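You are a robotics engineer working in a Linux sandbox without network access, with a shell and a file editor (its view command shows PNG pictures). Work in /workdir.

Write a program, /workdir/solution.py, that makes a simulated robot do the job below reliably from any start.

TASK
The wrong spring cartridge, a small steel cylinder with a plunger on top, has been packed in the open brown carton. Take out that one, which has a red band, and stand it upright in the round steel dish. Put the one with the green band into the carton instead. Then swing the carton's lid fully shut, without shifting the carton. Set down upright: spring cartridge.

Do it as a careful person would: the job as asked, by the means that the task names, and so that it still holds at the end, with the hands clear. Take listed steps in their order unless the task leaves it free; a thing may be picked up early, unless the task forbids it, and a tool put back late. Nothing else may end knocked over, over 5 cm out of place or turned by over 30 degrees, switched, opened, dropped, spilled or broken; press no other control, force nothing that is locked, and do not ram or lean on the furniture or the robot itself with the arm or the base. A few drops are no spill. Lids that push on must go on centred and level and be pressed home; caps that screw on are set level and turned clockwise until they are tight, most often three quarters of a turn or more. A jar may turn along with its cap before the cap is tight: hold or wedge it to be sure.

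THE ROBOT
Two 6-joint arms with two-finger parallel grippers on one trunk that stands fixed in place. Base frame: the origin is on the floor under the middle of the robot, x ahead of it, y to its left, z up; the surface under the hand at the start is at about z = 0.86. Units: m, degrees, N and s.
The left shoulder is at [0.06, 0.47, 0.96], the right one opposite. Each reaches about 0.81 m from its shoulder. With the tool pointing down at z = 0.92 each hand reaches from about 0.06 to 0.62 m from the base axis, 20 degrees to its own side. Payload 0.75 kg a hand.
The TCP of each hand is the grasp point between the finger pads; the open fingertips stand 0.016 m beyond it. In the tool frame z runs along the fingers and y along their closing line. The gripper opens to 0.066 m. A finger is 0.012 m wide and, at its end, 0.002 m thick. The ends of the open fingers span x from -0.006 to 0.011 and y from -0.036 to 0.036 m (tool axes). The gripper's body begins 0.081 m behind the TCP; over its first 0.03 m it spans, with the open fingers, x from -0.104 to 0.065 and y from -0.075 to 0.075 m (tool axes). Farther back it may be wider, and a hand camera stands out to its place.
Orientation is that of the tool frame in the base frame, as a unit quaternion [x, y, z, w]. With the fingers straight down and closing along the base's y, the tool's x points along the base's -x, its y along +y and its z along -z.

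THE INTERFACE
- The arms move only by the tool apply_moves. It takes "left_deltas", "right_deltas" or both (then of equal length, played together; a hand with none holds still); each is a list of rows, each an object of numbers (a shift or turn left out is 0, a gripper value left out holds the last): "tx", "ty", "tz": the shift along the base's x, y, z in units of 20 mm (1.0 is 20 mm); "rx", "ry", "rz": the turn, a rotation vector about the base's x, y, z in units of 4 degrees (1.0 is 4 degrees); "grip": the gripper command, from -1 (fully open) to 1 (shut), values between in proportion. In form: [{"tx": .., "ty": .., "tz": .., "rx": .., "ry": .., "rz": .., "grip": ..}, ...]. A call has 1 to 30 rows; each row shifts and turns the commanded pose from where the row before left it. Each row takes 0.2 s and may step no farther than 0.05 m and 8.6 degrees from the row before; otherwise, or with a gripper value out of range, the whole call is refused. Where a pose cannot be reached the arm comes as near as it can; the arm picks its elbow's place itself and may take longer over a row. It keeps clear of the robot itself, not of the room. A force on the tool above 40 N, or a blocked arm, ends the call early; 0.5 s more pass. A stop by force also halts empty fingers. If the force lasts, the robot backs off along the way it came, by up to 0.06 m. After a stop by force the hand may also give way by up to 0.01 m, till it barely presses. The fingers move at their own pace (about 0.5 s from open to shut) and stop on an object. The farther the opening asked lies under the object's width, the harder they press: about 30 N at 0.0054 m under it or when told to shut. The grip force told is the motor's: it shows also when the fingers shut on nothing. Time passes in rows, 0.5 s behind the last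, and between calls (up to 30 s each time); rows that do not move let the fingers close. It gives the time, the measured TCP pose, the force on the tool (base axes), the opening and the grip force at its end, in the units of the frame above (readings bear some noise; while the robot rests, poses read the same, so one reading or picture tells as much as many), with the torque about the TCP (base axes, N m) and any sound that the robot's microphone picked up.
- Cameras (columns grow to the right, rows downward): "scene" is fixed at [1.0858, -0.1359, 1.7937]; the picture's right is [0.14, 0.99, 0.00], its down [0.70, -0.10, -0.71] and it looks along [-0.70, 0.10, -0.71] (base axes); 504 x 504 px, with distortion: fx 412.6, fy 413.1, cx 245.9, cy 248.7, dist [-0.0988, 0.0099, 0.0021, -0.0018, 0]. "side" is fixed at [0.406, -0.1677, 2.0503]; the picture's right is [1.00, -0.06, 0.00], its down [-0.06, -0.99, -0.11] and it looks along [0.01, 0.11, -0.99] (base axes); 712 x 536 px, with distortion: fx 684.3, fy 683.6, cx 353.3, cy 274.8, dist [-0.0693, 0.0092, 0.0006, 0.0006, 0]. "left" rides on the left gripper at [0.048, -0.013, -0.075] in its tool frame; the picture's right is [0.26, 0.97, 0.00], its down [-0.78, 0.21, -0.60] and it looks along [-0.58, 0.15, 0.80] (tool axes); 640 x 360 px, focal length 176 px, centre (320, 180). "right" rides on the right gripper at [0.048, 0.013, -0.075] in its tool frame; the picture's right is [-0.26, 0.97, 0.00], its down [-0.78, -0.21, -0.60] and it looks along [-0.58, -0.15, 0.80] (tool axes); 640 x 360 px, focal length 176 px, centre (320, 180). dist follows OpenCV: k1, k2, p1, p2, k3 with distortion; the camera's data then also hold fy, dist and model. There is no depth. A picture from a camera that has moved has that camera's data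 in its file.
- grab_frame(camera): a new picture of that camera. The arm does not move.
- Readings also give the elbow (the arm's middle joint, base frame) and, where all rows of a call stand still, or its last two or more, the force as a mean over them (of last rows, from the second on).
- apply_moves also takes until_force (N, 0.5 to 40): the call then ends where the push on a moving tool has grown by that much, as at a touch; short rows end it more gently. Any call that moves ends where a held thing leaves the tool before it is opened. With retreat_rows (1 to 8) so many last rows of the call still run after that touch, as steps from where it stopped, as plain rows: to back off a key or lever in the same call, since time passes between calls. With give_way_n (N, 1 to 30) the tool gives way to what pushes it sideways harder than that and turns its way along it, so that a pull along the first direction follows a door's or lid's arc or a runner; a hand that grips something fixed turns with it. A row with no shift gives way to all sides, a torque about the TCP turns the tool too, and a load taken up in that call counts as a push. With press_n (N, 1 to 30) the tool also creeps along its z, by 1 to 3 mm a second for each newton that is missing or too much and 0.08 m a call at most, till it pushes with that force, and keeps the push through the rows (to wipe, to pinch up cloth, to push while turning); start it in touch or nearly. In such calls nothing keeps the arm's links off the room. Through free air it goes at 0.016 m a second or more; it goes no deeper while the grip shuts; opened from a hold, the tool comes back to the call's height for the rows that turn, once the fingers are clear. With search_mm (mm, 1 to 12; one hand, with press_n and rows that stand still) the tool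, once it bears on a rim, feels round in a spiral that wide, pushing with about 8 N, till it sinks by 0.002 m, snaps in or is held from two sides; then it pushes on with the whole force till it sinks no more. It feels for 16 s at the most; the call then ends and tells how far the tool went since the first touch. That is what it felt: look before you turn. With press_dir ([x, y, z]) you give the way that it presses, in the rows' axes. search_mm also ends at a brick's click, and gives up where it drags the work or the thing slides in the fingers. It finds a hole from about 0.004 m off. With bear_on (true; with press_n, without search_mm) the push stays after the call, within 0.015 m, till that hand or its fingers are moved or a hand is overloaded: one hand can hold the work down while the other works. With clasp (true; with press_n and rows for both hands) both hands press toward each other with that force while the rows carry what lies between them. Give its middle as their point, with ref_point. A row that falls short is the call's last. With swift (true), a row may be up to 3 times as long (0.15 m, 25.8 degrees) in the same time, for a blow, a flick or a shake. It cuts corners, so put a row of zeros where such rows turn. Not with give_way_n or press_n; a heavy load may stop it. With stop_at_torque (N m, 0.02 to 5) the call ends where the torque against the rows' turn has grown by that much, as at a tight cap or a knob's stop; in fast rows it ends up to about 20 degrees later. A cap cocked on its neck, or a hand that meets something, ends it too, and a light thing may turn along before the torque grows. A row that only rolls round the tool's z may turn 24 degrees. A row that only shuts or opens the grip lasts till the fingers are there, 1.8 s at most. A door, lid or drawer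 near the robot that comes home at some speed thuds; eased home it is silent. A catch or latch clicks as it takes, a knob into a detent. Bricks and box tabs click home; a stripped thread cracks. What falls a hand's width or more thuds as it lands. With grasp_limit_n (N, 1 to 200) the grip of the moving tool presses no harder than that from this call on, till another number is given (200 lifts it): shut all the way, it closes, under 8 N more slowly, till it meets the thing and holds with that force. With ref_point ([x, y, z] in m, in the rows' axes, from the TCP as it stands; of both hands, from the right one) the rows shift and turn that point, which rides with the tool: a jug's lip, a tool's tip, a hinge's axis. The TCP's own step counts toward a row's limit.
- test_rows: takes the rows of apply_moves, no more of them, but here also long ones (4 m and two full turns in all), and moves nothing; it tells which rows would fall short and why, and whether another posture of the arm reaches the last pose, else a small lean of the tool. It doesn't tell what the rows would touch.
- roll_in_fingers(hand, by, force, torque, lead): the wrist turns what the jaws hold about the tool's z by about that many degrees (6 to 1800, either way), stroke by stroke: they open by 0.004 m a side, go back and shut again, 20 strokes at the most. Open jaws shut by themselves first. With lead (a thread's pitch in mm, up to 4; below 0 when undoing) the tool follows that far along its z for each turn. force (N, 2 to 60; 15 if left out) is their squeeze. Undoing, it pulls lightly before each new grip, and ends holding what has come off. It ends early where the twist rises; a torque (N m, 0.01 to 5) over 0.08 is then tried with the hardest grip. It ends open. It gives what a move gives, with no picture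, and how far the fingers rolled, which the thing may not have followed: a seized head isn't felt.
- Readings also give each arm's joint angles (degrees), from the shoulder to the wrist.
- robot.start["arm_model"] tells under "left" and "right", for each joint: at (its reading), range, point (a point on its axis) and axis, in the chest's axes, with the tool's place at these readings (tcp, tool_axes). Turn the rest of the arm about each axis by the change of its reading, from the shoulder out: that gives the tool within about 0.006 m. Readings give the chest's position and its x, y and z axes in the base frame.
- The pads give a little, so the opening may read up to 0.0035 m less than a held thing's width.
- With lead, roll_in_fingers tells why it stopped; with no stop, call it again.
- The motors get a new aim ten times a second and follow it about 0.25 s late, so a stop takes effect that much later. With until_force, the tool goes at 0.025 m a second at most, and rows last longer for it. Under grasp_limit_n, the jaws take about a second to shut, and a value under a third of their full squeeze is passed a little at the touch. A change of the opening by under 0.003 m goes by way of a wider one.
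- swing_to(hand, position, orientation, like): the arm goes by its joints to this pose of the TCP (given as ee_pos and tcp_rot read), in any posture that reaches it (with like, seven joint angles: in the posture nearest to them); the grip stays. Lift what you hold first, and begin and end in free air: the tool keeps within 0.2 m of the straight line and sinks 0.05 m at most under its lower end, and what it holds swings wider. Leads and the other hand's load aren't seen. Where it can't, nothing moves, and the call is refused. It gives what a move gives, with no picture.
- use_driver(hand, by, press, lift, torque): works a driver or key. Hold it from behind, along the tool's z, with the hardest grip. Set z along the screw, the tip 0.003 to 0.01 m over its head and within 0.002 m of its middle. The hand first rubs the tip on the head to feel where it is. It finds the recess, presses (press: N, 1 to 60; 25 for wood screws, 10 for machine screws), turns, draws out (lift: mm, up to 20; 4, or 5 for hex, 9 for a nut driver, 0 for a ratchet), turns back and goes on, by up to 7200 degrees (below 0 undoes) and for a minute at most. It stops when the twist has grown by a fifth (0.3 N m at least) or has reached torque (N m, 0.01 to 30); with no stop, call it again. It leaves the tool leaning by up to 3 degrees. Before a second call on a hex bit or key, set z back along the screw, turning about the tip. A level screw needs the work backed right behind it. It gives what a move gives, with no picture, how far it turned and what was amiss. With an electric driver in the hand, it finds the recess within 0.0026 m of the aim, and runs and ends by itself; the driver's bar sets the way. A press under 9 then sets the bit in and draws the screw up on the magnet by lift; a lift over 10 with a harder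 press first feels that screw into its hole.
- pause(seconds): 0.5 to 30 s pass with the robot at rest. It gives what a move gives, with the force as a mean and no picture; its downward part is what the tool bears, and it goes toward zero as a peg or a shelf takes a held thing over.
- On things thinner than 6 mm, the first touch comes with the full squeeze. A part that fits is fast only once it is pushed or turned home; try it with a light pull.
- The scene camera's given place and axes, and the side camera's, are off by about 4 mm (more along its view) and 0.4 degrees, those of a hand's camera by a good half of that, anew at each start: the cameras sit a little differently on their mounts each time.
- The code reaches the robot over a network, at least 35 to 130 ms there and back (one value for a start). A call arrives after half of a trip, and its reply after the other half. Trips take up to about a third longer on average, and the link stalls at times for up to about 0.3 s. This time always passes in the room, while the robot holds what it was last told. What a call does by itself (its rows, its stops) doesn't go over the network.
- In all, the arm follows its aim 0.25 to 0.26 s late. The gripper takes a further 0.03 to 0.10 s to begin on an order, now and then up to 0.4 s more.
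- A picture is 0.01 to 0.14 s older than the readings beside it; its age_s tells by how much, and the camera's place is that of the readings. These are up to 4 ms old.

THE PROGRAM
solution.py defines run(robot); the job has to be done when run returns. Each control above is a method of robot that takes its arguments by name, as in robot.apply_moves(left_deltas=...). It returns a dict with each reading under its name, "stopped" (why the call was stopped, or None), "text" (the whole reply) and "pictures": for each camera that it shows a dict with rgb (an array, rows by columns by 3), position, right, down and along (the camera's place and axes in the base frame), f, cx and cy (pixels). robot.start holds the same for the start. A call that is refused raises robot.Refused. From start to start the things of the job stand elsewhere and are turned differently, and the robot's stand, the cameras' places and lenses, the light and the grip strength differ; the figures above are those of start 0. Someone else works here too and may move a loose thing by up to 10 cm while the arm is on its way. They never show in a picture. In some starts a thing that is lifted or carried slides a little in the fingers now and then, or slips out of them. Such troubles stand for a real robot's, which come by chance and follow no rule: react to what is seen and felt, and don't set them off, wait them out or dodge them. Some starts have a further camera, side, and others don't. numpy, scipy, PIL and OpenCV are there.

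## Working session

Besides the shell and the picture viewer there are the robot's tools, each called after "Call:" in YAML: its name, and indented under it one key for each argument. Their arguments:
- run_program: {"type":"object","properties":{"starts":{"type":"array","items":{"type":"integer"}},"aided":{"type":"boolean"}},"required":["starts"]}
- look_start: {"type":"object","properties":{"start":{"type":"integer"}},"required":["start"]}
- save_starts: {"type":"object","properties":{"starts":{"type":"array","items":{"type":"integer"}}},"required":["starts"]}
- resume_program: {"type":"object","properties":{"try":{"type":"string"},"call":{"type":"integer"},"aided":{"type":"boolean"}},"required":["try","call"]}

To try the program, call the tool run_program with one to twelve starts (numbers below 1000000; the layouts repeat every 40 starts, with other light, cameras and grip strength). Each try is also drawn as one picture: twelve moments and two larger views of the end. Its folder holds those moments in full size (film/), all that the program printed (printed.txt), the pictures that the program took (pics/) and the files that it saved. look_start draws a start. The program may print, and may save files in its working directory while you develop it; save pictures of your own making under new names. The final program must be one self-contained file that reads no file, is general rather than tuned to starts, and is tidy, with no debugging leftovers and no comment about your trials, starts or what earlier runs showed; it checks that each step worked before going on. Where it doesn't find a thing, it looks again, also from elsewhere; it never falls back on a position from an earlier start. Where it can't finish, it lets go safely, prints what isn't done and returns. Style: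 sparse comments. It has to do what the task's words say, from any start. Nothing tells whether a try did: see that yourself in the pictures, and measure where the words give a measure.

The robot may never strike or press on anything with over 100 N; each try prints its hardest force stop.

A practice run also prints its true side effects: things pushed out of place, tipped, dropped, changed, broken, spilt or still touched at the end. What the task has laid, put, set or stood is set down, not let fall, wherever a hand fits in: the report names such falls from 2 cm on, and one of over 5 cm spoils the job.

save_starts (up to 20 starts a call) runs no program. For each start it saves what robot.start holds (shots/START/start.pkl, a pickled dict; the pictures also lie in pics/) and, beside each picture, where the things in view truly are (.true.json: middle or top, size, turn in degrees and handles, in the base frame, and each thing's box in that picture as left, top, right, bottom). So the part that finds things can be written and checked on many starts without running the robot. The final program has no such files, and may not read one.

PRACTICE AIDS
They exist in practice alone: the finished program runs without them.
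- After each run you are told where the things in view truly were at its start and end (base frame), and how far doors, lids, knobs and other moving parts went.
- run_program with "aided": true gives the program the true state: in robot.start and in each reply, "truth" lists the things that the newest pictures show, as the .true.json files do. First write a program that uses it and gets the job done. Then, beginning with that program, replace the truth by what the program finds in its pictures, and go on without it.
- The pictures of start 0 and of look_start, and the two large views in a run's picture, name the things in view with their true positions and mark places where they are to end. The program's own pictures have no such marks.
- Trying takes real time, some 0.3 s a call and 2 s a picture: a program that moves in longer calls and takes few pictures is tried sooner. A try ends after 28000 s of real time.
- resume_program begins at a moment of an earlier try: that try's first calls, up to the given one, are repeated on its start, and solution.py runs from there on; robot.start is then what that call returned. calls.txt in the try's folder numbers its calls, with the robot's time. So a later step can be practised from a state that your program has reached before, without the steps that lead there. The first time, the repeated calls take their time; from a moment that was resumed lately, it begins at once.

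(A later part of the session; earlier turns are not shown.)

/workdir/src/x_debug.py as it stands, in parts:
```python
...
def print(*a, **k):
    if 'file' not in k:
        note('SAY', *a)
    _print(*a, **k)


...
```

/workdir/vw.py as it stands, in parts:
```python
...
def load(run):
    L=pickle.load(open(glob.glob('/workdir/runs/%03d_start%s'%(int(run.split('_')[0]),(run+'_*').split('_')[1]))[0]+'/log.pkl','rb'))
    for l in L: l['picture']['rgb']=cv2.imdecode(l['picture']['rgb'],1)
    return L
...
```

```bash
cd /workdir && for s in 641 648 642 643; do python br.py 50_$s | cut -c1-1500; echo; done
```

```text
050_start641 choose r body dish 4 24:pick gap0.021 64:off12 88:!!None [heard: click] DROP 128:!!short row 13 (row 13: joint 5 at its end (1 is at the shoulder); s 131:!!short row 1 (row 1: joint 5 at its end (1 is at the shoulder); sho 132:!!short row 1 (row 1: joint 5 at its end (1 is at the shoulder); sho 133:!!short row 1 (row 1: joint 5 at its end (1 is at the shoulder); sho 133:!!short row 1 (row 1: joint 5 at its end (1 is at the shoulder); sho 134:!!short row 1 (row 1: joint 5 at its end (1 is at the shoulder); sho 135:!!short row 1 (row 1: joint 5 at its end (1 is at the shoulder); sho 136:!!short row 1 (row 1: joint 5 at its end (1 is at the shoulder); sho 137:!!short row 1 (row 1: joint 5 at its end (1 is at the shoulder); sho 456:off10 515:off9 choose r body lay* -2 620:pick 658:<the cartridge is out of sight.> 664:off14 668:off13 675:off11 711:!!short row 15 (row 15: joint 5 at its end (1 is at the shoulder); s 934:!!short row 21 (row 21: the arm is stretched; short by 0.007 m and 1 935:!!short row 1 (row 1: the arm is stretched; short by 0.007 m and 1.0 1227:<Giving up: the red cartridge cant be found.> 1227:<ROUND 0 False tries 2 time 1139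 None [450, 48, 1.0> 1242 DONE 611 {[([353, -13, 876], 0), ([240, -209, 873], 0)], [470, -150], [450, 48, 1.0], 111.5}

050_start648 choose r body dish 12 22:pick gap0.0213 74:!!short row 25 (row 25: the arm is stretched; short by 0.006 m and 2 75:!!short row 1 (row 1: the arm is stretched; short by 0.011 m and 2.0 77:!!short row 1 (row 1: the arm is stretched; short by 0.005 m and 1.0 79:!!short row 1 (row 1: the arm is stretched; short by 0.01 m and 1.0 80:off24 86:!!None [heard: click] DROP choose r body lay -16 107:pick 147:off9 154:off17 gap0.0263 156:put lay 162:off9 lay touch -8 load ([13, -4, 12], -47) 207:<ROUND 0 True tries 1 time 122 (bench, 0.012) [48> choose r body stand -1 223:pick gap0.021 269:!!None [heard: thud] DROP 388:!!short row 1 (row 1: the arm cant take that pose from this posture 389:!!short row 1 (row 1: the arm cant take that pose from this posture 588:<Giving up: the red cartridge cant be found.> 588:<ROUND 1 False tries 1 time 319 None [486, -54, -1.> 600 DONE 344 {[([386, -79, 875], 95), ([416, -164, 873], 0)], [435, -354], [486, -54, -1.0], 113.7}

050_start642 choose r body dish 12 20:pick 42:<the cartridge is out of sight.> choose r body dish 11 62:pick gap0.0213 DROP choose r body lay 6 132:pick gap0.0287 170:put lay touch -5 load ([5, -1, 11], -76) 209:<ROUND 0 True tries 1 time 90 (bench, 0.012) [450> choose r body dish -1 222:pick 235:<the cartridge is out of sight.> choose r body stand 2 248:pick 264:<the cartridge is out of sight.> choose r body dish -2 277:pick 303:F40 choose r body stand 4 318:pick gap0.0216 DROP choose r body lay -4 369:pick gap0.0213 404:put lay touch 0 load ([4, -2, 9], 74) 444:<ROUND 1 True tries 1 time 88 (bench, 0.012) [450> choose r body dish 0 457:pick 469:<the cartridge is out of sight.> choose r body stand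 4 482:pick gap0.0289 526:off10 DROP 723:F40 1071:<Giving up: the red cartridge cant be found.> 1071:<ROUND 2 False tries 2 time 544 None [451, -48, 1.0> 1082 DONE 681 {[([567, 22, 985], 0), ([419, -188, 873], 0)], [430, -332], [451, -48, 1.0], 116.3}

050_start643 choose r body dish 10 21:pick 42:<the cartridge is out of sight.> choose r body dish -1 58:pick gap0.0211 91:F40 96:F40 choose r body lay 9 131:pick 141:!!None [heard: thud] 156:off8 161:off22 161:<the hand is held up.> 173 DONE 102 {[([664, 403, 12], 95), ([285, -150, 873], 0)], [471, -350], [505, -48, 0.0], 110.9}
```

```bash
cd /workdir && python br.py 50_648 265 480 | grep -v "  hand\|  route\|scene\|side\|  way\|spots \[\]" | sed 's/call [0-9]* right.*//; s/ dz.*//' | awk '!/cart \[/ || /fit 0\.(2[5-9]|[3-9])/' | grep -v "#" | cut -c1-130 | head -60
```

```text
 269.6    !! None ['heard: thud']
 269.6 grip 0.046 0.0459 [ 458  -99 1016]
 269.6 DROP
 269.6 BEGIN survey
 274.7 carton [486 -50] [ -1.6 112. ] 0.71
 274.7 dish [ 435 -353] 0.86
 282.7    at [ 429  -98 1025] want [ 429  -99 1026][45 32  0]
 282.7    spots [[386, -68], [418, -160], [386, -100]]
 287.6    at [ 318 -125 1020] want [ 321 -124 1023][41 32  0]
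 287.6    spots [[426, -166]]
 287.6    cart [ 422 -168  882] moved [-4 -2  6] axis [ 2.  3. 57.] fit 0.57 red -0.12
 292.9    at [ 352 -219 1018] want [ 353 -216 1023][41 32  0]
 292.9    spots [[419, -174]]
 292.9    cart [ 417 -171  878] moved [ -1 -11   2] axis [ 1.  5. 57.] fit 0.49 red -0.22
 292.9    cart [ 414 -173  881] moved [-5  1  5] axis [-1.  4. 57.] fit 0.51 red -0.22
 298.4    at [ 278 -137 1002] want [ 277 -137 1002][19 44  0]
 298.4    spots [[408, -159], [453, -159]]
 298.4    cart [ 415 -154  880] moved [7 5 4] axis [-4. -2. 57.] fit 0.55 red -0.24
 298.4    cart [ 432 -156  869] moved [-21   3  -7] axis [ 1.  2. 57.] fit 0.52 red -0.26
 307.9    at [ 352 -380 1040] want [ 353 -378 1037][17 32  0]
 320.3    at [443 -55 977] want [448 -54 978][15 28  0]
 328.8    at [400 -79 988] want [399 -78 988][-22   8  -6]
 328.8    spots [[396, -71]]
 328.8    cart [397 -73 869] moved [ -7  19 -10] axis [-12.  -1.  56.] fit 0.27 red 0.0
 328.8    cart [399 -72 873] moved [ 2 -1 -6] axis [-15.  -2.  55.] fit 0.26 red 0.0
 342.1    at [ 382  -88 1021] want [ 382  -85 1026][73 32  0]
 342.1    spots [[396, -65]]
 342.1    cart [391 -66 870] moved [-5 -1 -9] axis [-7.  1. 57.] fit 0.3 red 0.16
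 350.1    at [316 -44 950] want [315 -43 955][-19  48   0]
 362.3    at [ 478 -106 1028] want [ 479 -107 1026][ 6 32  0]
 367.2    at [ 504  -65 1026] want [ 503  -65 1026][42 32  0]
 373.3    at [ 231 -100 1020] want [ 234  -98 1023][65 32  0]
 373.3    spots [[409, -145]]
 373.3    cart [ 419 -147  884] moved [10 -2  8] axis [-3. -3. 57.] fit 0.65 red -0.19
 377.4    at [ 217 -241 1019] want [ 221 -240 1023][55 32  0]
 380.8    at [ 197 -372 1022] want [ 200 -370 1023][36 32  0]
 384.4    at [ 183 -472 1025] want [ 184 -470 1023][ 0 32  0]
 384.4    spots [[205, -478], [235, -496]]
 384.4    cart [ 230 -470  878] moved [25  8  2] axis [-10. -56.   0.] fit 0.27 red 0.07
 388.5 !! short row 1 (row 1: the arm can't take that pose from this posture
 389.4 !! short row 1 (row 1: the arm can't take that pose from this posture
 397.4    at [406 -42 985] want [405 -43 984][ 1 16 12]
 408.9    at [ 384 -178  978] want [ 383 -177  975][ 9 28  0]
 408.9    spots [[419, -151]]
 408.9    cart [ 417 -154  881] moved [-13  16   5] axis [-1. -1. 57.] fit 0.69 red -0.23
 408.9    cart [ 417 -154  882] moved [-2 -3  6] axis [-1. -1. 57.] fit 0.73 red -0.23
 420.9    at [ 351 -352 1036] want [ 350 -352 1037][22 32  0]
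 429.9    at [ 344 -470 1020] want [ 344 -470 1023][ 0 32  0]
 433.2    spots [[386, -72], [418, -160]]
 438.7    at [ 434 -203  970] want [ 435 -204  975][111  28   0]
 438.7    spots [[425, -177]]
 438.7    cart [ 416 -160  871] moved [-2  0 -5] axis [-2. -1. 57.] fit 0.59 red -0.29
 438.7    cart [ 416 -161  872] moved [-9 16 -4] axis [-2. -3. 57.] fit 0.61 red -0.29
 451.0    at [ 406 -318  987] want [ 407 -316  989][-53  28   0]
 468.8    at [472 -80 979] want [473 -80 981][85 24 -6]
 468.8    spots [[389, -52]]
 468.8    cart [398 -65 860] moved [  9 -13 -19] axis [-4.  3. 57.] fit 0.26 red 0.24
 468.8    at [472 -80 989] want [473 -80 981][85 24 -6]
 468.8    spots [[390, -52]]
```

```bash
cd /workdir && cat src/b3_cart.py; python br.py 50_648 274 470 | grep "^ *[0-9.]* #.*right" | awk '{print $1,$2}' | tr '\n' ' '
```

```text
def across(axis):
    """Two unit vectors square to the axis and to each other."""
    side = unit(np.cross(axis, (0.31, 0.95, 0.02)))
    return side, np.cross(axis, side)


def blob_scores(view, middles):
    """How much each place looks like a small steel thing alone on wood or card, or at the bench's near edge."""
    tones, warm = view.tones(0.8), np.float32([0, 0.5, 1])
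    one, other = across(unit(middles - view.position))

    def disc(radius, count):
        offsets = ring_points(radius, 0, count)[0]
        return middles[:, None] + offsets[:, :1] * one[:, None] + offsets[:, 1:2] * other[:, None]

    def at(points, image=tones):
        return view.sample(image, view.pixels(points))

    def against(around):
        ground = np.median(around, 1, keepdims=True)
        cooler = np.quantile(around @ warm, 0.25, axis=1) - (inside @ warm).mean(1)
        stands_out = np.minimum(np.abs(inside - ground)[..., 0], 0.4).mean(1)
        return cooler + 0.3 * stands_out - 0.6 * np.quantile(np.abs(around - ground)[..., 0], 0.65, axis=1)

    def unlike(a, b):
        return np.abs((a - b) @ warm) + 0.3 * np.minimum(np.abs(a - b)[..., 0], 0.6)

    inner, outer = disc(0.007, 6), disc(0.026, 12)
    inside, left, right = (at(inner + (0, y, 0)) for y in (0, 0.026, -0.026))
    # At the edge it has wood on one side only, and shows as a break in the edge's line.
    inland = ring_points(0.035, -STANDING, 12)[0][np.arange(-2, 3)]
    breaks = (np.minimum(unlike(inside, left), unlike(inside, right)) - unlike(left, right)).mean(1)
    at_edge = np.minimum(against(at(middles[:, None] + inland)), breaks)
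    seen = at(inner, view.free).min(1) * (at(outer, view.free).mean(1) > 0.6)
    return seen * np.maximum(against(at(outer)), at_edge)


def hidden_from(view, points, carton):
    return hidden_by_carton(carton_frame(points, carton), carton_frame(view.position, carton), carton[3])


def bench_grid(world, step):
    """Points over the stretch of bench before and beside the carton."""
    return grid(np.arange(0.17, 0.62, step), np.arange(-0.62, world.carton[1] + 0.15, step), [TABLE])


def as_map(points, values):
    return values.reshape(len(np.unique(points[:, 0])), -1)


def likely_spots(views, world, near=None):
    """Middles of what may be cartridges on the bench or in the carton, likeliest first."""
    if near is None:
        middles = bench_grid(world, 0.004) + STANDING * UP
    else:
        middles = grid(*[centre + np.arange(-0.14, 0.14, 0.003) for centre in near[:2]], [TABLE + STANDING])
    total = np.zeros(len(middles))
    for view in views:
        scores = in_batches(lambda rows: blob_scores(view, rows), middles, 10000)
        scores = as_map(middles, np.float32(np.maximum(scores, 0) * ~hidden_from(view, middles, world.carton)))
        slack = cv2.dilate(scores, np.ones((5, 5))) if len(views) > 1 else scores
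        total += (0.7 * slack + 0.3 * scores).ravel() / len(views)
    x, y, _ = np.abs(carton_frame(middles, world.carton)).T
    total[np.abs(np.maximum(x - HX, y - HY)) < 0.008] = 0
    total[np.linalg.norm(middles[:, :2] - world.dish, axis=1) < DISH_RADIUS] = 0
    return [middles[i] for i in peaks(middles, total, 4, 0.03) if total[i] > 0.06]


def bare_spots(views, world):
    """Places on the bench with nothing but wood round them, the barest first."""
    points = bench_grid(world, 0.005)
    from_dish = np.linalg.norm(points[:, :2] - world.dish, axis=1) - DISH_RADIUS
    bare = np.zeros(len(points), bool)
    for view in views:
        tones = view.sample(view.tones(), view.pixels(points[:, None]))[:, 0]
        seen = ~hidden_from(view, points, world.carton) & (from_dish > 0)
        wood = np.median(tones[seen & (from_dish < 0.06)], 0)
        bare |= seen & (np.abs(tones - wood) < (0.4, 0.07, 0.11)).all(1)
    bare &= (np.abs(carton_frame(points, world.carton))[:, :2] > (HX, HY)).any(1)
    room = 0.005 * cv2.distanceTransform(np.pad(as_map(points, np.uint8(bare)), 1), cv2.DIST_L2, 5)[1:-1, 1:-1].ravel()
    return [points[i] for i in peaks(points, room, 24, 0.045) if room[i] > min(0.04, 0.8 * room.max())]


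def cartridge_edges(eye):
    """The edges of a cartridge that an eye at this place (in its own frame) sees."""
    (foot, bottom, foot_top), (_, _, top), _, (head, _, head_top) = SHAPE
    corners = ring_points(foot / np.cos(np.pi / 6), 0, 6)[0]
    side = unit(np.cross(UP, eye))
    points, directions = joined(
        [ring_points(head, head_top, 18)] + [ring_points(BODY, z, 28) for z in (top, *BAND)]
        + [line_points(np.vstack([corners, corners[:1]]) + z * UP, 0.003) for z in (bottom, foot_top)]
        + [line_points([corner + bottom * UP, corner + foot_top * UP], 0.003) for corner in corners]
        + [line_points([s * r * side + z * UP for z in ends], 0.002) for r, *ends in SHAPE[1:3] for s in (-1, 1)])
    toward = unit(eye - points)
    rays = points[:, None] + np.arange(0.002, 0.05, 0.001)[:, None] * toward[:, None]
    radius, height = np.hypot(rays[..., 0], rays[..., 1]), rays[..., 2]
    hidden = np.any([(radius < r - 3e-4) & (height > low) & (height < high) for r, low, high in SHAPE], (0, 2))
    keep = ~hidden & (np.abs((toward * directions).sum(1)) < 0.8)
    return points[keep], directions[keep]


def band_arcs(eye):
    """Arcs below, on and above the band that face an eye at this place (in the cartridge's frame)."""
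    angles = np.arctan2(eye[1], eye[0]) + np.radians(np.arange(-48, 49, 16))
    return np.array([(BODY * np.cos(a), BODY * np.sin(a), z) for z in (-0.006, np.mean(BAND), 0.012) for a in angles])


def band_redness(view, arcs):
    """How much redder (or, below zero, greener) the band is than the steel on both sides, for each set of arcs."""
    below, band, above = view.sample(view.redness, view.pixels(arcs)).reshape(len(arcs), 3, -1).mean(2).T
    return np.median([band - below, band - above, 0 * band], 0)


def fit_cartridge(view, middle, axes, within, depth=0.006):
    """Middle, axis, fit and band redness of the cartridge near this place whose axis is near one of those given."""
    sight = unit(middle - view.position)
    shifts = np.array([*across(sight), sight])

    def pose(base, rows):
        """Middles, and frames with the axes as rows, for shifts, tilts and a spin."""
        leaning = Rotation.from_rotvec(rows[:, 3:5] @ base[:2], degrees=True).as_matrix()
        frames = leaning @ base.T @ turn('z', rows[:, 5:]).reshape(-1, 3, 3)
        return (middle + rows[:, :3] @ shifts)[:, None], frames.transpose(0, 2, 1)

    def scorer(base, guess, blur):
        ((centre,),), (frame,) = pose(base, guess[None])
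        eye = frame @ (view.position - centre)
        (points, directions), arcs = cartridge_edges(eye), band_arcs(eye)
        count = max(view.sees(points @ frame + centre).sum(), 0.7 * len(points))

        def score(rows):
            centres, frames = pose(base, rows)
            edges = view.match(points @ frames + centres, directions @ frames, blur).sum(1) / count
            band = 0.15 * np.tanh(np.abs(band_redness(view, arcs @ frames + centres)) / 0.2)
            return edges + band - 0.004 * ((rows[:, 2:5] / (depth, 5, 5)) ** 2).sum(1)
        return score

    pixel = np.linalg.norm(middle - view.position) / view.focal[0]
    steps = np.arange(-within, within + 1e-6, 1.3 * pixel)
    rows = grid(steps, steps, [0], [0], [0], [0])
    starts = []
    for axis in axes:
        base = np.array([*across(axis), axis])
        scores = in_batches(scorer(base, np.zeros(6), 1.0), rows)
        starts += [(scores[i], base, rows[i]) for i in peaks(rows, scores, 3, 0.004)]
    fits = []
    for (_, base, row), spin in itertools.product(starts[:1] + sorted(starts[1:], key=first)[-3:], (-20, 0, 20)):
        row = row + (0, 0, 0, 0, 0, spin)
        row, fit = climb(scorer(base, row, 0.8), row, (pixel, pixel, depth * 0.7, 3.5, 3.5, 7), 7, 96)
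        fits.append((fit, base, row))
    _, base, row = max(fits, key=first)
    row, fit = climb(scorer(base, row, 0), row, (pixel / 2, pixel / 2, 0.002, 2, 2, 4), 10, 128)
    ((centre,),), (frame,) = pose(base, row[None])
    arcs = band_arcs(frame @ (view.position - centre)) @ frame + centre
    return centre, frame[2], fit, band_redness(view, arcs[None])[0]


282.7 #35 287.6 #36 292.9 #37 298.4 #38 307.9 #39 320.3 #40 328.8 #41 342.1 #42 350.1 #43 362.3 #44 367.2 #45 373.3 #46 377.4 #47 380.8 #48 384.4 #49 397.4 #50 408.9 #51 420.9 #52 429.9 #53 438.7 #56 451.0 #57 468.8 #58 468.8 #59 
```

```bash
cd /workdir && cat src/b_see.py; cat vw.py | head -30
```

```text
class View:
    """A picture with its camera. Given the arm that carries the camera, the fingers are left out."""

    def __init__(self, picture, arm=None):
        self.rgb = np.asarray(picture['rgb'])[..., :3].astype(np.float32) / 255
        self.position = np.array(picture['position'], float)
        self.axes = np.array([picture['right'], picture['down'], picture['along']], float)
        self.focal = np.array([picture['f'], picture.get('fy') or picture['f']])
        self.centre = np.array([picture['cx'], picture['cy']])
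        self.dist = picture.get('dist')
        self.free = np.ones(self.rgb.shape[:2], np.float32)
        self.redness, self.fields = self.tones(0.5)[..., 1].copy(), {}
        if arm is not None:
            self.tcp = arm.position - arm.shift
            self.move(arm.shift, arm.twist)
            self.position += arm.axes @ arm.mount
            for piece in finger_pieces(arm.gap):
                outline = self.pixels(piece @ arm.axes.T + arm.position)
                cv2.fillConvexPoly(self.free, cv2.convexHull(outline.round().astype(np.int32)), 0)
            self.free = cv2.erode(self.free, np.ones((9, 9)))

    def move(self, shift, twist):
        """Shift the camera, and turn it about the TCP."""
        self.position = self.tcp + shift + twist @ (self.position - self.tcp)
        self.tcp, self.axes = self.tcp + shift, self.axes @ twist.T

    def pixels(self, points):
        local = ((points - self.position).reshape(-1, 3) @ self.axes.T).reshape(np.shape(points))
        flat = local[..., :2] / np.maximum(local[..., 2:], 1e-3)
        if self.dist is not None:
            k1, k2, p1, p2, k3 = self.dist
            x, y = flat[..., 0], flat[..., 1]
            r2 = np.minimum(x * x + y * y, 2)
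            gain = 1 + r2 * (k1 + r2 * (k2 + r2 * k3))
            flat = np.stack([x * gain + 2 * p1 * x * y + p2 * (r2 + 2 * x * x),
                             y * gain + 2 * p2 * x * y + p1 * (r2 + 2 * y * y)], -1)
        return flat * self.focal + self.centre

    def sample(self, image, pixels):
        flat = np.clip(pixels, -50, 5000).astype(np.float32).reshape(-1, pixels.shape[-2], 2)
        values = np.concatenate([cv2.remap(image, flat[i:i + 30000], None, cv2.INTER_LINEAR)
                                 for i in range(0, len(flat), 30000)])
        return values.reshape(pixels.shape[:-1] + image.shape[2:])

    def tones(self, blur=0.6):
        """Log brightness, red against green, and yellow against blue."""
        r, g, b = cv2.split(np.log(cv2.GaussianBlur(self.rgb, (0, 0), blur) + 0.12))
        return cv2.merge([(r + g + b) / 3, r - g, (r + g) / 2 - b])

    def field(self, blur):
        """Edge strength, saturating toward 1, as a vector at twice the edge's angle."""
        if blur not in self.fields:
            tones = self.tones() * np.float32([1, 2.5, 2])
            gx, gy = (cv2.Scharr(tones, cv2.CV_32F, *order, scale=1 / 32) for order in ((1, 0), (0, 1)))
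            xx, yy, xy = (gx * gx).sum(-1), (gy * gy).sum(-1), (gx * gy).sum(-1)
            size = np.sqrt(xx + yy) + 1e-6
            scale = cv2.erode(self.free, np.ones((5, 5))) / (size * (size + 0.06))
            field = cv2.merge([(yy - xx) * scale, -2 * xy * scale])
            self.fields[blur] = cv2.GaussianBlur(field, (0, 0), blur) * (1 + blur / 2) if blur else field
        return self.fields[blur]

    def match(self, points, directions, blur):
        """How well the picture's edges run through the points along the directions (-1 to 1 each)."""
        pixels = self.pixels(points)
        dx, dy = np.moveaxis(unit(self.pixels(points + 0.001 * directions) - pixels), -1, 0)
        field = self.sample(self.field(blur), pixels)
        return field[..., 0] * (dx * dx - dy * dy) + field[..., 1] * 2 * dx * dy

    def sees(self, points):
        return self.sample(self.free, self.pixels(points).reshape(1, -1, 2)).reshape(np.shape(points)[:-1]) > 0.99


def finger_pieces(gap):
    """Corners of convex pieces that cover the fingers in the hand camera's picture (tool frame)."""
    rings = ((-75, -2, 18, 26), (-53, -14, 27, 25), (-47, -12, 27, 25), (-33, -9, 18, 20), (15, -3, 9, 2))
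    return [np.array([(x, side * (gap * 500 + y), z) for z, low, high, thick in pair
                      for x in (low, high) for y in (0.5, thick + 1)]) / 1000
            for side in (-1, 1) for pair in zip(rings, rings[1:])]


def climb(score, start, spread, rounds=10, count=160):
    """Maximise score (of a batch of parameter rows) by sampling round the best rows, again and again."""
    random = np.random.default_rng(0)
    mean = best = np.array(start, float)
    shape = np.diag(np.array(spread, float))
    for _ in range(rounds):
        trials = mean + random.standard_normal((count, len(shape))) @ shape
        trials[0] = best
        scores = score(trials)
        elite = trials[np.argsort(-scores)[:count // 8]]
        shape = (elite - mean) / np.sqrt(len(elite))
        best, mean = elite[0], elite.mean(0)
    return best, float(scores.max())


def line_points(corners, spacing):
    """Points and directions along a chain of corners."""
    points, directions = [], []
    for a, b in zip(np.array(corners[:-1], float), np.array(corners[1:], float)):
        count = max(2, round(np.linalg.norm(b - a) / spacing))
        points.append(a + np.outer((np.arange(count) + 0.5) / count, b - a))
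        directions.append(np.tile(unit(b - a), (count, 1)))
    return np.vstack(points), np.vstack(directions)


def ring_points(radius, height, count):
    angles = np.arange(count) * 2 * np.pi / count
    cos, sin = np.cos(angles), np.sin(angles)
    return np.c_[radius * cos, radius * sin, np.full(count, height)], np.c_[-sin, cos, 0 * cos]


def joined(parts):
    return tuple(np.vstack(column) for column in zip(*parts))


from common import *
# python vw.py RUN cols scale idx...
def load(run):
    L=pickle.load(open(glob.glob('/workdir/runs/%03d_start%s'%(int(run.split('_')[0]),(run+'_*').split('_')[1]))[0]+'/log.pkl','rb'))
    for l in L: l['picture']['rgb']=cv2.imdecode(l['picture']['rgb'],1)
    return L
if __name__=='__main__':
    L=load(sys.argv[1]);ims=[];k=float(sys.argv[3])
    for i in map(int,sys.argv[4:]):
        l=L[i];im=cv2.resize(((l['picture']['rgb'][...,::-1]/255)**0.75*255).astype(np.uint8),None,fx=k,fy=k,interpolation=cv2.INTER_CUBIC)
        for P in l['fits']:
            for p in P.reshape(-1,2)[::2]:
                if abs(p).max()<5000: cv2.circle(im,tuple(((p+0.5)*k-0.5).round().astype(int).tolist()),1,(0,255,255),-1)
        cv2.putText(im,f"{i%len(L)} t{l['t']:.0f}",(5,18),0,0.6,(0,0,255),2);ims.append(im)
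    tile(ims,int(sys.argv[2]))
```

```bash
cd /workdir && python - <<'E'
from vw import *
L=load('50_648');ims=[]
for i in (35,40,41,42,43,50,58,38,36):
    im=((L[i]['picture']['rgb'][:300,100:540,::-1]/255)**0.7*255).astype(np.uint8).copy()
    cv2.putText(im,str(i),(5,18),0,0.6,(0,0,255),2);ims.append(im)
cv2.imwrite('v/a.png',np.vstack([np.hstack(ims[i:i+3]) for i in (0,3,6)]))
E
```

```text
(no output)
```

View /workdir/v/a.png

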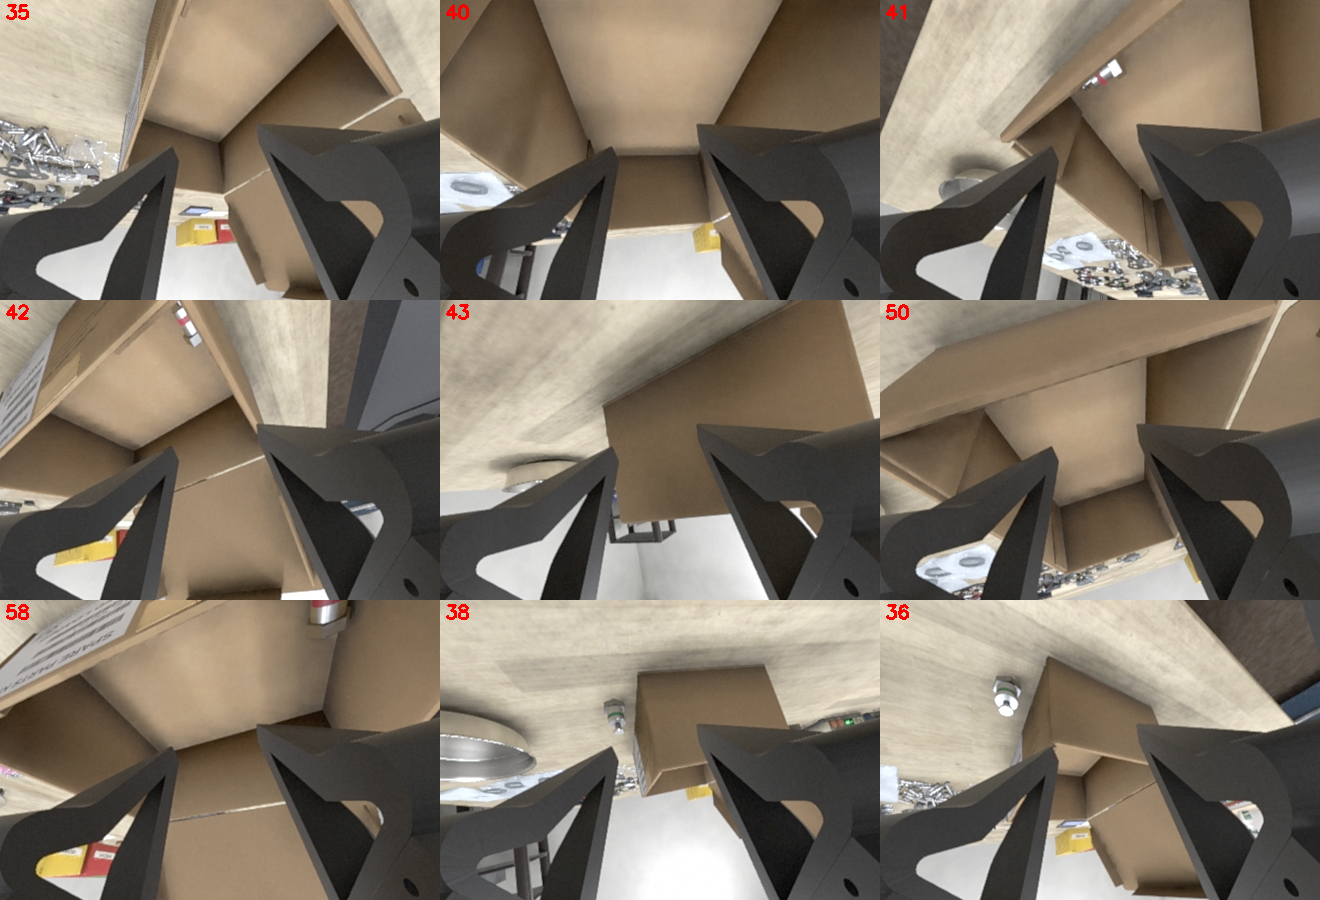

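```bash
cd /workdir && grep -n "def hidden_by_carton" -A18 src/b2_things.py | cut -d- -f2-; cat common.py | head -30; cat t_cov.py | head -40
```

```text
7:def hidden_by_carton(points, eye, lid):
    """Which points (carton frame) the walls or the lid hide from the eye."""
    x, y, z = HX - CARD / 2, HY - CARD / 2, HIGH - 0.001
    faces = [((-x, s * y, -CARD), (2 * x, 0, 0), (0, 0, z + CARD)) for s in (-1, 1)]
    faces += [((s * x, -y, -CARD), (0, 2 * y, 0), (0, 0, z + CARD)) for s in (-1, 1)]
    hinge = lid_point(-x, 0, lid, 0.001)
    faces.append((hinge, (2 * x, 0, 0), lid_point(-x, LID - CARD, lid, 0.001) - hinge))
    rays = eye - points
    hidden = np.zeros(rays.shape[:-1], bool)
    for corner, a, b in np.array(faces, float):
        normal = np.cross(a, b)
        share = (corner - points) @ normal / (rays @ normal + 1e-12)
        hit = points + share[..., None] * rays - corner
        within = np.maximum(abs(hit @ a / (a @ a) - 0.5), abs(hit @ b / (b @ b) - 0.5)) < 0.5
        hidden |= (share > 0) & (share < 1) & within
    return hidden


def box_edges(spacing):
import glob,pickle,json,types,time,sys,os
exec(''.join(open(f).read() for f in sorted(glob.glob('/workdir/src/[a-e]*.py'))))
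np.set_printoptions(precision=2,suppress=True,linewidth=170)
def shot(s):
    st=pickle.load(open(f'shots/{s}/start.pkl','rb'));th={}
    for c in st['pictures']:
        for x in json.load(open(f'shots/{s}/pics/000_{c}.true.json'))['things']:
            n=x['name']
            if n=='spring cartridge': n='red' if x['centre'][2]>0.875 else 'green'
            th[n]=np.array(x.get('centre',x.get('top')))
    return st,th
def hview(l,h='right'):
    p,R,g=l['arm'];return View(l['pictures'][h],types.SimpleNamespace(position=p,axes=R,gap=g))
def draw(v,pts,scale=2,crop=None,gamma=0.8):
    im=(v.rgb**gamma*255*(0.6+0.4*v.free[...,None])).astype(np.uint8)[...,::-1]
    o=np.zeros(2)
    if crop is not None:
        c,r=crop;o=np.array(c).round().astype(int)-r
        im=cv2.copyMakeBorder(im,400,400,400,400,0)[o[1]+400:o[1]+400+2*r,o[0]+400:o[0]+400+2*r]
    im=cv2.resize(im,None,fx=scale,fy=scale,interpolation=cv2.INTER_CUBIC)
    for P,col in zip(pts,((0,255,255),(255,0,255),(0,255,0))):
        for p in v.pixels(np.reshape(P,(-1,3))):
            if np.abs(p).max()<5000: cv2.circle(im,tuple(((p-o+0.5)*scale-0.5).round().astype(int).tolist()),1,col,-1)
    return im
def tile(ims,cols,out='v/a.png'):
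    h=max(i.shape[0] for i in ims);w=max(i.shape[1] for i in ims)
    M=np.zeros(((len(ims)+cols-1)//cols*h,cols*w,3),np.uint8)
    for k,i in enumerate(ims): M[k//cols*h:k//cols*h+i.shape[0],k%cols*w:k%cols*w+i.shape[1]]=i
    cv2.imwrite(out,M)
from common import *
from multiprocessing import Pool
N=SimpleNamespace
CARTONS={(0.45,-0.1):3,(0.45,-0.05):20,(0.45,0):3,(0.45,0.05):2,(0.5,-0.1):4,(0.5,-0.05):5,(0.5,0):2,(0.55,0.05):1}
OFFS=[(.09,.03),(.065,.055),(.02,.058),(-.02,.058),(-.065,.055),(-.09,.03),(-.09,-.03),(-.065,-.055),(-.02,-.058),(.02,-.058),(.065,-.055),(.09,-.03),(.07,0),(-.07,0)]
def job(c,lid=110.):
    j=object.__new__(Job);j.carton=np.array([*c,0,lid]);j.dish=np.array([c[0]-.01,c[1]-.25]);j.parts={};j.shunned=[];j.colour='red';j.last_aim=None
    j.bare=[np.array([c[0]+x,c[1]+y,.86]) for x,y in((-.15,-.15),(-.17,0),(-.12,-.4))]
    j.right,j.left=[N(hand=h,shift=np.zeros(3),twist=np.eye(3),load=None,strained=False,pose=np.zeros(6),gap=OPEN) for h in('right','left')]
    return j
def one(a):
    c,off=a;j=job(c)
    part=N(middle=np.array([c[0]+off[0],c[1]+off[1],.879]),axis=UP,upright=True)
    r=j.choose(part,'dish')
    if r is None: return '   --    '
    s,p=r[1]()
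    return f"{r[0].hand[0]}{r[2][0]}{'h' if r[1].args[2] else 'b'}{1000*s:3.0f}/{1000*rate(r[0],p[None],j)[0]:<2.0f}"
if __name__=='__main__':
    t=time.time()
    print(' '*12,*['%4d,%-4d'%(1000*x,1000*y) for x,y in OFFS])
    with Pool(2) as P:
        for c in CARTONS: print('%-12s'%(c,),*['%-9s'%x for x in P.map(one,[(c,o) for o in OFFS])],flush=True)
    print(time.time()-t)
```

```bash
cd /workdir && python br.py 50_642 690 730 | grep "route\|!!\|  at \|way" | cut -c1-150; awk '$2>705 && $2<725' runs/050_start642/moves.txt | cut -c1-140; grep -h "route left" runs/050_start64*/trace.txt | cut -c1-90 | head -40; python - <<'E'
import json
for x in json.load(open('/workdir/shots/2/pics/000_scene.true.json'))['things']:
    c=x.get('centre',x.get('top'))
    if c[1]>0.05 and 'size' in x and max(x['size'])>0.06: print(x['name'],c,x['size'],x.get('yaw'))
E
```

```text
 694.1    at [445  -9 971] want [445 -11 975][29 28  0] dz -7 E [-0.7  3.6 -0.7] gap 0.0461
 694.1    way [445 -11 975][29 28  0] [ 445  -11 1035][29 28  0] [20 20 20 20 20]
 702.1    route right [504 -15 963][14 40  6] 5 20
 703.8    at [505 -14 958] want [504 -15 963][14 40  6] dz -7 E [-0.8  2.5  1.7] gap 0.0461
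 703.8    way [504 -15 963][14 40  6] [ 501  -16 1023][14 40  6] [20 20 20 20 20]
 712.5    route right [ 300 -470 1158][0 0 0] 19 20
 716.9    route left [575 102 952][-60  48 -12] 30 20
 723.8    !! stopped in row 30 (left hand): the force on the tool passed its limit at 40 N (the readings are from after the stop); the commanded pose 
 723.8    way [ 611  182 1006][-50  50 -11] [ 611  182 1036][-50  50 -11] [20 20 20]
 725.9    route left [ 300  470 1158][0 0 0] 16 20
 729.9    route right [ 404  -97 1026][47 32  0] 15 20
453 706.8 right 3 [503 -17 963] 0.0461 0.1 [2.8, 2.3, -3.9] [52.0, 35.7, 0.0, 65.0, -29.1, 46.5, 51.5] None {'parts': [([567, 22, 985], 0), 
454 708.1 right 3 [501 -15 976] 0.0461 0.0 [10.0, 13.3, -2.9] [52.3, 34.7, 0.0, 64.6, -29.1, 47.0, 51.7] None {'parts': [([567, 22, 985], 0)
455 709.0 right 2 [501 -14 983] 0.0461 0.0 [15.7, 21.5, 1.9] [52.3, 33.8, 0.0, 65.5, -29.4, 45.5, 52.1] None {'parts': [([567, 22, 985], 0),
456 710.2 right 3 [501 -16 994] 0.0461 0.1 [0.1, -2.1, -8.9] [52.3, 33.7, 0.0, 63.1, -28.3, 48.6, 50.4] None {'parts': [([567, 22, 985], 0),
457 711.4 right 3 [ 502  -15 1009] 0.0461 0.1 [-1.5, -0.9, -8.3] [52.3, 33.6, 0.0, 60.4, -27.2, 51.1, 48.6] None {'parts': [([567, 22, 985],
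458 712.5 right 3 [ 501  -14 1024] 0.0461 0.0 [0.0, -2.8, -8.7] [52.3, 33.1, 0.0, 58.6, -26.1, 52.6, 47.2] None {'parts': [([567, 22, 985], 
459 716.9 right 19 [ 309 -470 1156] 0.0461 0.0 [2.7, 1.3, -8.3] [-0.7, -18.1, 0.0, 90.3, 0.9, 107.7, 0.6] None {'parts': [([567, 22, 985], 0
460 723.8 left 30 [ 611  182 1006] 0.066 0.0 [18.1, -6.9, 0.2] [17.2, 32.0, 0.0, 67.7, 46.5, 50.9, -58.4] stopped in row 30 (left hand): the
 618.0    route left [ 282 -179 1035][-55  48   0] 24 20
 624.4    route left [ 318 -177 1035][-52  55   0] 3 20
 670.5    route left [ 389 -147 1047][-52  48   0] 5 -15
 680.0    route left [ 300  470 1158][0 0 0] 39 19
 716.9    route left [575 102 952][-60  48 -12] 30 20
 725.9    route left [ 300  470 1158][0 0 0] 16 20
counting scale [0.61, 0.47, 0.886] [0.15, 0.18, 0.052] -90.0
```

```bash
cd /workdir && python br.py 50_643 20 165 | grep -v "  hand\|scene\|side\|spots\|grasp left" | sed 's/call [0-9]* right//' | cut -c1-150 | head -70
```

```text
  21.3 #6  {[([500, -49, 876], 0), ([285, -150, 873], 0)], [471, -350], [500, -50, 0.0], 110.1}
  21.3    at [ 439 -109 1028] want [ 438 -110 1027][44 32  0] dz -3 E [-5.8 -0.7  1.3] gap 0.066
  21.3    cart [501 -53 881] moved [ 0 -3  2] axis [ 0.  2. 57.] fit 0.7 red 0.35
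  21.3 found red [502 -52 879] [ 0.  0. 10.] 0.7
  21.3    grasp right 0.0 10 [500 -52 892][61 16 -8]
  21.3    grasp right 0.0 10 [500 -52 892][61 16 -8]
  21.3 choose ('r', 'body', 'dish', np.int64(10))
  21.3 BEGIN pick
  26.3 grip 0.046 0.0461 [ 439 -109 1028]
  26.3    grasp right 0.0 10 [500 -52 892][61 16 -8]
  26.3    way [500 -52 892][61 16 -8] [ 491  -65 1027][56 16 -8] [13 18 20 20 20 20 20 20 20 20]
  26.3    route right [ 491  -65 1027][56 16 -8] 5 20
  28.3 #7  {[([500, -49, 876], 0), ([285, -150, 873], 0)], [471, -350], [500, -50, 0.0], 110.1}
  28.3    at [ 489  -66 1022] want [ 491  -65 1027][56 16 -8] dz -3 E [-6.  -0.7  1.3] gap 0.0461
  28.3    cart [497 -43 880] moved [-5  9  1] axis [ 1.  0. 57.] fit 0.75 red 0.21
  28.3    grasp right 0.0 12 [495 -45 892][-59   5  11]
  28.3    way [495 -45 892][-59   5  11] [ 486  -50 1027][-64   5  23] [18 20 20 20 20 20 20 20 20 20]
  28.3    route right [ 486  -50 1027][-64   5  23] 21 20
  39.5 #8  {[([500, -49, 876], 0), ([285, -150, 873], 0)], [471, -350], [500, -50, 0.0], 110.1}
  39.5    at [489 -46 981] want [491 -47 982][-64   5  19] dz -4 E [-2.8  0.   1.6] gap 0.0461
  39.5    cart [495 -43 885] moved [-2  0  6] axis [-1. -2. 57.] fit 0.59 red 0.13
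  42.9 #9  {[([566, -76, 876], 0), ([285, -150, 873], 0)], [471, -350], [500, -50, 0.0], 110.1}
  42.9    at [493 -47 933] want [494 -47 937][-64   5  15] dz -2 E [-3.  -0.3  0.6] gap 0.0461
  42.9    cart [485 -53 879] moved [-11 -10   0] axis [ 1.  1. 57.] fit 0.04 red 0.0
  42.9 SAY Trying again: the cartridge is out of sight.
  42.9 BEGIN survey
  42.9    way [494 -47 937][-64   5  15] [ 494  -47 1027][-54   5  23] [20 20 20 20 20 20 20]
  47.6    route right [ 300 -470 1158][0 0 0] 18 20
  51.8 carton [500 -48] [ -0. 110.] 0.79
  51.8 dish [ 471 -349] 0.8
  51.8    route right [ 435 -104 1026][44 32  0] 15 20
  58.5 #12  {[([566, -76, 876], 0), ([285, -150, 873], 0)], [471, -350], [500, -50, 0.0], 110.1}
  58.5    at [ 432 -106 1022] want [ 435 -104 1026][44 32  0] dz -1 E [-2.7 -0.3  0.8] gap 0.0461
  58.5    cart [512 -38 892] moved [16  6 13] axis [-3. 57. -6.] fit 0.06 red -0.0
  58.5    cart [563 -74 883] moved [12 11  4] axis [-8. -3. 56.] fit 0.54 red 0.24
  58.5 found red [567 -72 880] [ 0.  0. 10.] 0.54
  58.5    grasp right 0.0 -1 [560 -74 892][-78  11  24]
  58.5    grasp right 0.0 -1 [560 -74 892][-78  11  24]
  58.5 choose ('r', 'body', 'dish', np.int64(-1))
  58.5 BEGIN pick
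  63.5 grip 0.046 0.0461 [ 432 -105 1017]
  63.5    grasp right 0.0 -1 [560 -74 892][-78  11  24]
  63.5    way [560 -74 892][-78  11  24] [ 547  -62 1027][-63  11  34] [14 19 19 20 20 20 20 20 20 20]
  63.5    route right [ 547  -62 1027][-63  11  34] 18 20
  69.4 #13  {[([566, -76, 876], 0), ([285, -150, 873], 0)], [471, -350], [500, -50, 0.0], 110.1}
  69.4    at [ 547  -61 1021] want [ 547  -62 1027][-63  11  34] dz -7 E [-3.7 -0.8  1.9] gap 0.0461
  69.4    cart [566 -71 886] moved [-1  1  7] axis [-1. -2. 57.] fit 0.67 red 0.18
  69.4    grasp right 0.0 -1 [562 -75 891][-75  11  23]
  69.4    way [562 -75 891][-75  11  23] [ 559  -63 1026][-55   8  33] [13 19 20 20 20 20 20 20 20 20]
  69.4    route right [ 559  -63 1026][-55   8  33] 3 20
  75.5 #14  {[([566, -76, 876], 0), ([285, -150, 873], 0)], [471, -350], [500, -50, 0.0], 110.1}
  75.5    at [558 -63 983] want [559 -63 981][-65   8  31] dz 2 E [-3.3 -1.6  1. ] gap 0.0461
  75.5    cart [566 -73 882] moved [-2  0  3] axis [-1. -1. 57.] fit 0.72 red 0.2
  80.0 #15  {[([566, -76, 876], 0), ([285, -150, 873], 0)], [471, -350], [500, -50, 0.0], 110.1}
  80.0    at [555 -63 934] want [558 -64 936][-75   8  29] dz 0 E [-3.5 -2.   2. ] gap 0.0461
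  80.0    cart [565 -73 880] moved [-2  0  1] axis [-2. -1. 57.] fit 0.73 red 0.29
  84.8 #16  {[([566, -76, 876], 0), ([285, -150, 873], 0)], [471, -350], [500, -50, 0.0], 110.1}
  84.8    at [558 -73 891] want [559 -75 891][-75  11  23] dz 0 E [-3.8 -2.   2.3] gap 0.0461
  84.8    cart [563 -73 880] moved [-2  0  1] axis [-1. -1. 57.] fit 0.75 red 0.46
  87.5 grip 0 0.0211 [560 -73 891]
  87.5    way [557 -75 891][-75  11  23] [ 545  -65 1056][-50  11  33] [13 19 20 20 20 20 20 20 20 20 20 20]
  91.3    !! stopped in row 2 (right hand): the force on the tool passed its limit at 40 N (the readings are from after the stop); the commanded pose 
  91.3 SAY Trying again: stopped in row 2 (right hand): the force on the tool passed its limit at 40 N (the readings are from after the stop); the com
  91.3 BEGIN survey
  91.3 carton [502 -48] [  0.3 110. ] 0.64
  91.3 dish [ 471 -349] 0.78
  91.3    way [553 -62 902][-75  11  24] [ 548  -61 1052][-45  11  32] [-13  20  20  20  20  20  20  20  20  20  20]
  96.0    !! stopped in row 3 (right hand): the force on the tool passed its limit at 40 N (the readings are from after the stop); the commanded pose 
  96.0 SAY Trying again: stopped in row 3 (right hand): the force on the tool passed its limit at 40 N (the readings are from after the stop); the com
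  96.0 BEGIN survey
```

```bash
cd /workdir && python br.py 50_642 220 345 | grep -v "  hand\|scene\|side\|spots\|grasp left\|route\|  way\|carton\|dish \[" | sed 's/call [0-9]* right//; s/(\[419.*//' | cut -c1-130 | head -64;  awk '$2>297 && $2<304' runs/050_start642/moves.txt | cut -c1-140
```

```text
 222.4 #32  {[([279, -195, 872], 96), 
 222.4    at [ 221 -259 1024] want [ 223 -258 1023][52 32  0] dz -2 E [0.5 1.4 0.7] gap 0.0467
 222.4    cart [ 282 -193  880] moved [ 7 -3  4] axis [ 13. -55.  -6.] fit 0.49 red 0.4
 222.4    cart [ 284 -190  876] moved [  2 -10   0] axis [ 14. -55.  -6.] fit 0.49 red 0.4
 222.4    cart [ 282 -194  881] moved [-1 16  5] axis [ 13. -55.  -6.] fit 0.5 red 0.4
 222.4 found red [ 287 -189  874] [  2. -10.  -1.] 0.5
 222.4    grasp right 0.0 -1 [ 288 -194  881][103  49   0]
 222.4    grasp right 0.0 -1 [ 288 -194  881][103  49   0]
 222.4 choose ('r', 'body', 'dish', np.int64(-1))
 222.4 BEGIN pick
 227.6 grip 0.046 0.0467 [ 221 -259 1023]
 227.6    grasp right 0.0 -1 [ 288 -194  881][103  49   0]
 230.1 #33  {[([279, -195, 872], 96), 
 230.1    at [ 284 -194 1018] want [ 288 -194 1022][103  49   0] dz -2 E [0.5 1.5 0.7] gap 0.0467
 230.1    cart [ 273 -154  892] moved [-14  34  19] axis [ 10. -56.  -7.] fit 0.11 red 0.0
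 230.1    grasp right 0.0 0 [ 288 -194  881][103  50   0]
 233.3 #34  {[([279, -195, 872], 96), 
 233.3    at [ 286 -193  978] want [ 288 -194  977][103  50   0] dz -2 E [0.5 1.5 0.7] gap 0.0467
 233.3    cart [ 296 -184  875] moved [9 4 2] axis [  9. -56.  -6.] fit 0.08 red 0.0
 235.1 #35  {[([279, -195, 872], 96), 
 235.1    at [ 286 -193  933] want [ 288 -194  932][103  50   0] dz -2 E [0.5 1.5 0.7] gap 0.0467
 235.1    cart [ 268 -195  872] moved [-19  -7  -1] axis [ 12. -56.   4.] fit 0.29 red -0.01
 235.1 SAY Trying again: the cartridge is out of sight.
 235.1 BEGIN survey
 248.2 #38  {[([279, -195, 872], 96), 
 248.2    at [ 231 -257 1022] want [ 233 -255 1020][51 32  0] dz -2 E [0.5 1.5 0.7] gap 0.0467
 248.2    cart [ 284 -189  874] moved [-2  0 -2] axis [ 17. -54.  -5.] fit 0.52 red 0.41
 248.2 found red [ 285 -188  872] [ 3. -9. -1.] 0.52
 248.2    grasp right 0.0 -4 [ 287 -196  876][-77 -48   0]
 248.2    grasp right 0.0 2 [ 287 -193  880][108  47   0]
 248.2    grasp right 0.0 2 [ 287 -193  880][108  47   0]
 248.2 choose ('r', 'body', 'stand', np.int64(2))
 248.2 BEGIN pick
 254.7 grip 0.046 0.0467 [ 230 -256 1020]
 254.7    grasp right 0.0 2 [ 287 -193  880][108  47   0]
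 259.7 #39  {[([279, -195, 872], 96), 
 259.7    at [ 287 -192 1037] want [ 287 -193 1036][108  47   0] dz -2 E [0.5 1.5 0.7] gap 0.0467
 259.7    cart [ 277 -157  890] moved [-8 31 18] axis [ 12. -55.  -5.] fit 0.05 red 0.0
 259.7    grasp right 0.0 3 [ 287 -193  880][108  47   0]
 263.1 #40  {[([279, -195, 872], 96), 
 263.1    at [ 284 -193  976] want [ 287 -193  976][108  47   0] dz -2 E [0.5 1.5 0.7] gap 0.0467
 263.1    cart [ 273 -177  879] moved [-12  11   7] axis [  8. -56.  -7.] fit 0.11 red -0.01
 264.9 #41  {[([279, -195, 872], 96), 
 264.9    at [ 284 -192  931] want [ 287 -193  931][108  47   0] dz -2 E [0.5 1.5 0.7] gap 0.0467
 264.9    cart [ 267 -193  866] moved [-18  -5  -6] axis [ 12. -55.  -8.] fit 0.25 red -0.02
 264.9 SAY Trying again: the cartridge is out of sight.
 264.9 BEGIN survey
 277.7 #44  {[([279, -195, 872], 96), 
 277.7    at [ 229 -255 1020] want [ 232 -255 1019][51 32  0] dz -2 E [0.5 1.5 0.7] gap 0.0467
 277.7    cart [ 284 -190  876] moved [-1 -2  0] axis [ 13. -55.  -6.] fit 0.52 red 0.43
 277.7 found red [ 286 -188  873] [  2. -10.  -1.] 0.52
 277.7    grasp right 0.0 -2 [ 288 -196  877][-77 -48   0]
 277.7    grasp right 0.0 -2 [ 288 -196  877][-77 -48   0]
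 277.7 choose ('r', 'body', 'dish', np.int64(-2))
 277.7 BEGIN pick
 281.5 grip 0.046 0.0467 [ 228 -255 1019]
 281.5    grasp right 0.0 -2 [ 288 -196  877][-77 -48   0]
 289.1 #45  {[([279, -195, 872], 96), 
 289.1    at [ 289 -196 1033] want [ 288 -196 1033][-82 -48   0] dz -3 E [0.5 1.5 0.7] gap 0.0467
 289.1    cart [ 269 -204  869] moved [-17 -16  -4] axis [ 13. -55.  -4.] fit 0.5 red 0.4
 289.1    grasp right 0.0 -2 [ 271 -213  876][-76 -48   0]
 293.5 #46  {[([279, -195, 872], 96), 
 293.5    at [ 270 -212  972] want [ 271 -213  972][-76 -48   0] dz -2 E [0.5 1.5 0.7] gap 0.0467
 293.5    cart [ 267 -203  862] moved [ -2   1 -10] axis [ 13. -55.  -4.] fit 0.52 red 0.49
190 297.9 right 3 [ 268 -208  876] 0.0467 0.1 [1.1, 1.1, 5.6] [26.4, 5.7, 0.0, 138.0, 70.4, 49.4, 47.4] None {'parts': [([279, -195, 872], 9
192 299.4 right 2 [ 268 -206  872] 0.0467 0.0 [4.7, 0.1, 4.5] [26.7, 6.3, 0.0, 138.5, 72.1, 48.6, 46.3] None {'parts': [([279, -195, 872], 9
194 300.8 right 2 [ 267 -205  872] 0.0467 0.0 [-0.5, -3.6, 11.0] [27.0, 6.3, 0.0, 138.5, 72.5, 48.2, 46.1] None {'parts': [([279, -195, 872]
196 302.2 right 2 [ 269 -204  872] 0.0467 0.0 [-8.5, -12.4, 27.4] [26.8, 6.4, 0.0, 138.5, 73.2, 48.2, 46.0] None {'parts': [([279, -195, 872
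197 303.2 right 2 [ 270 -204  872] 0.0467 0.0 [-1.7, 1.1, 1.0] [26.9, 6.3, 0.0, 138.5, 73.2, 48.0, 46.3] stopped in row 2 (right hand): the 
```

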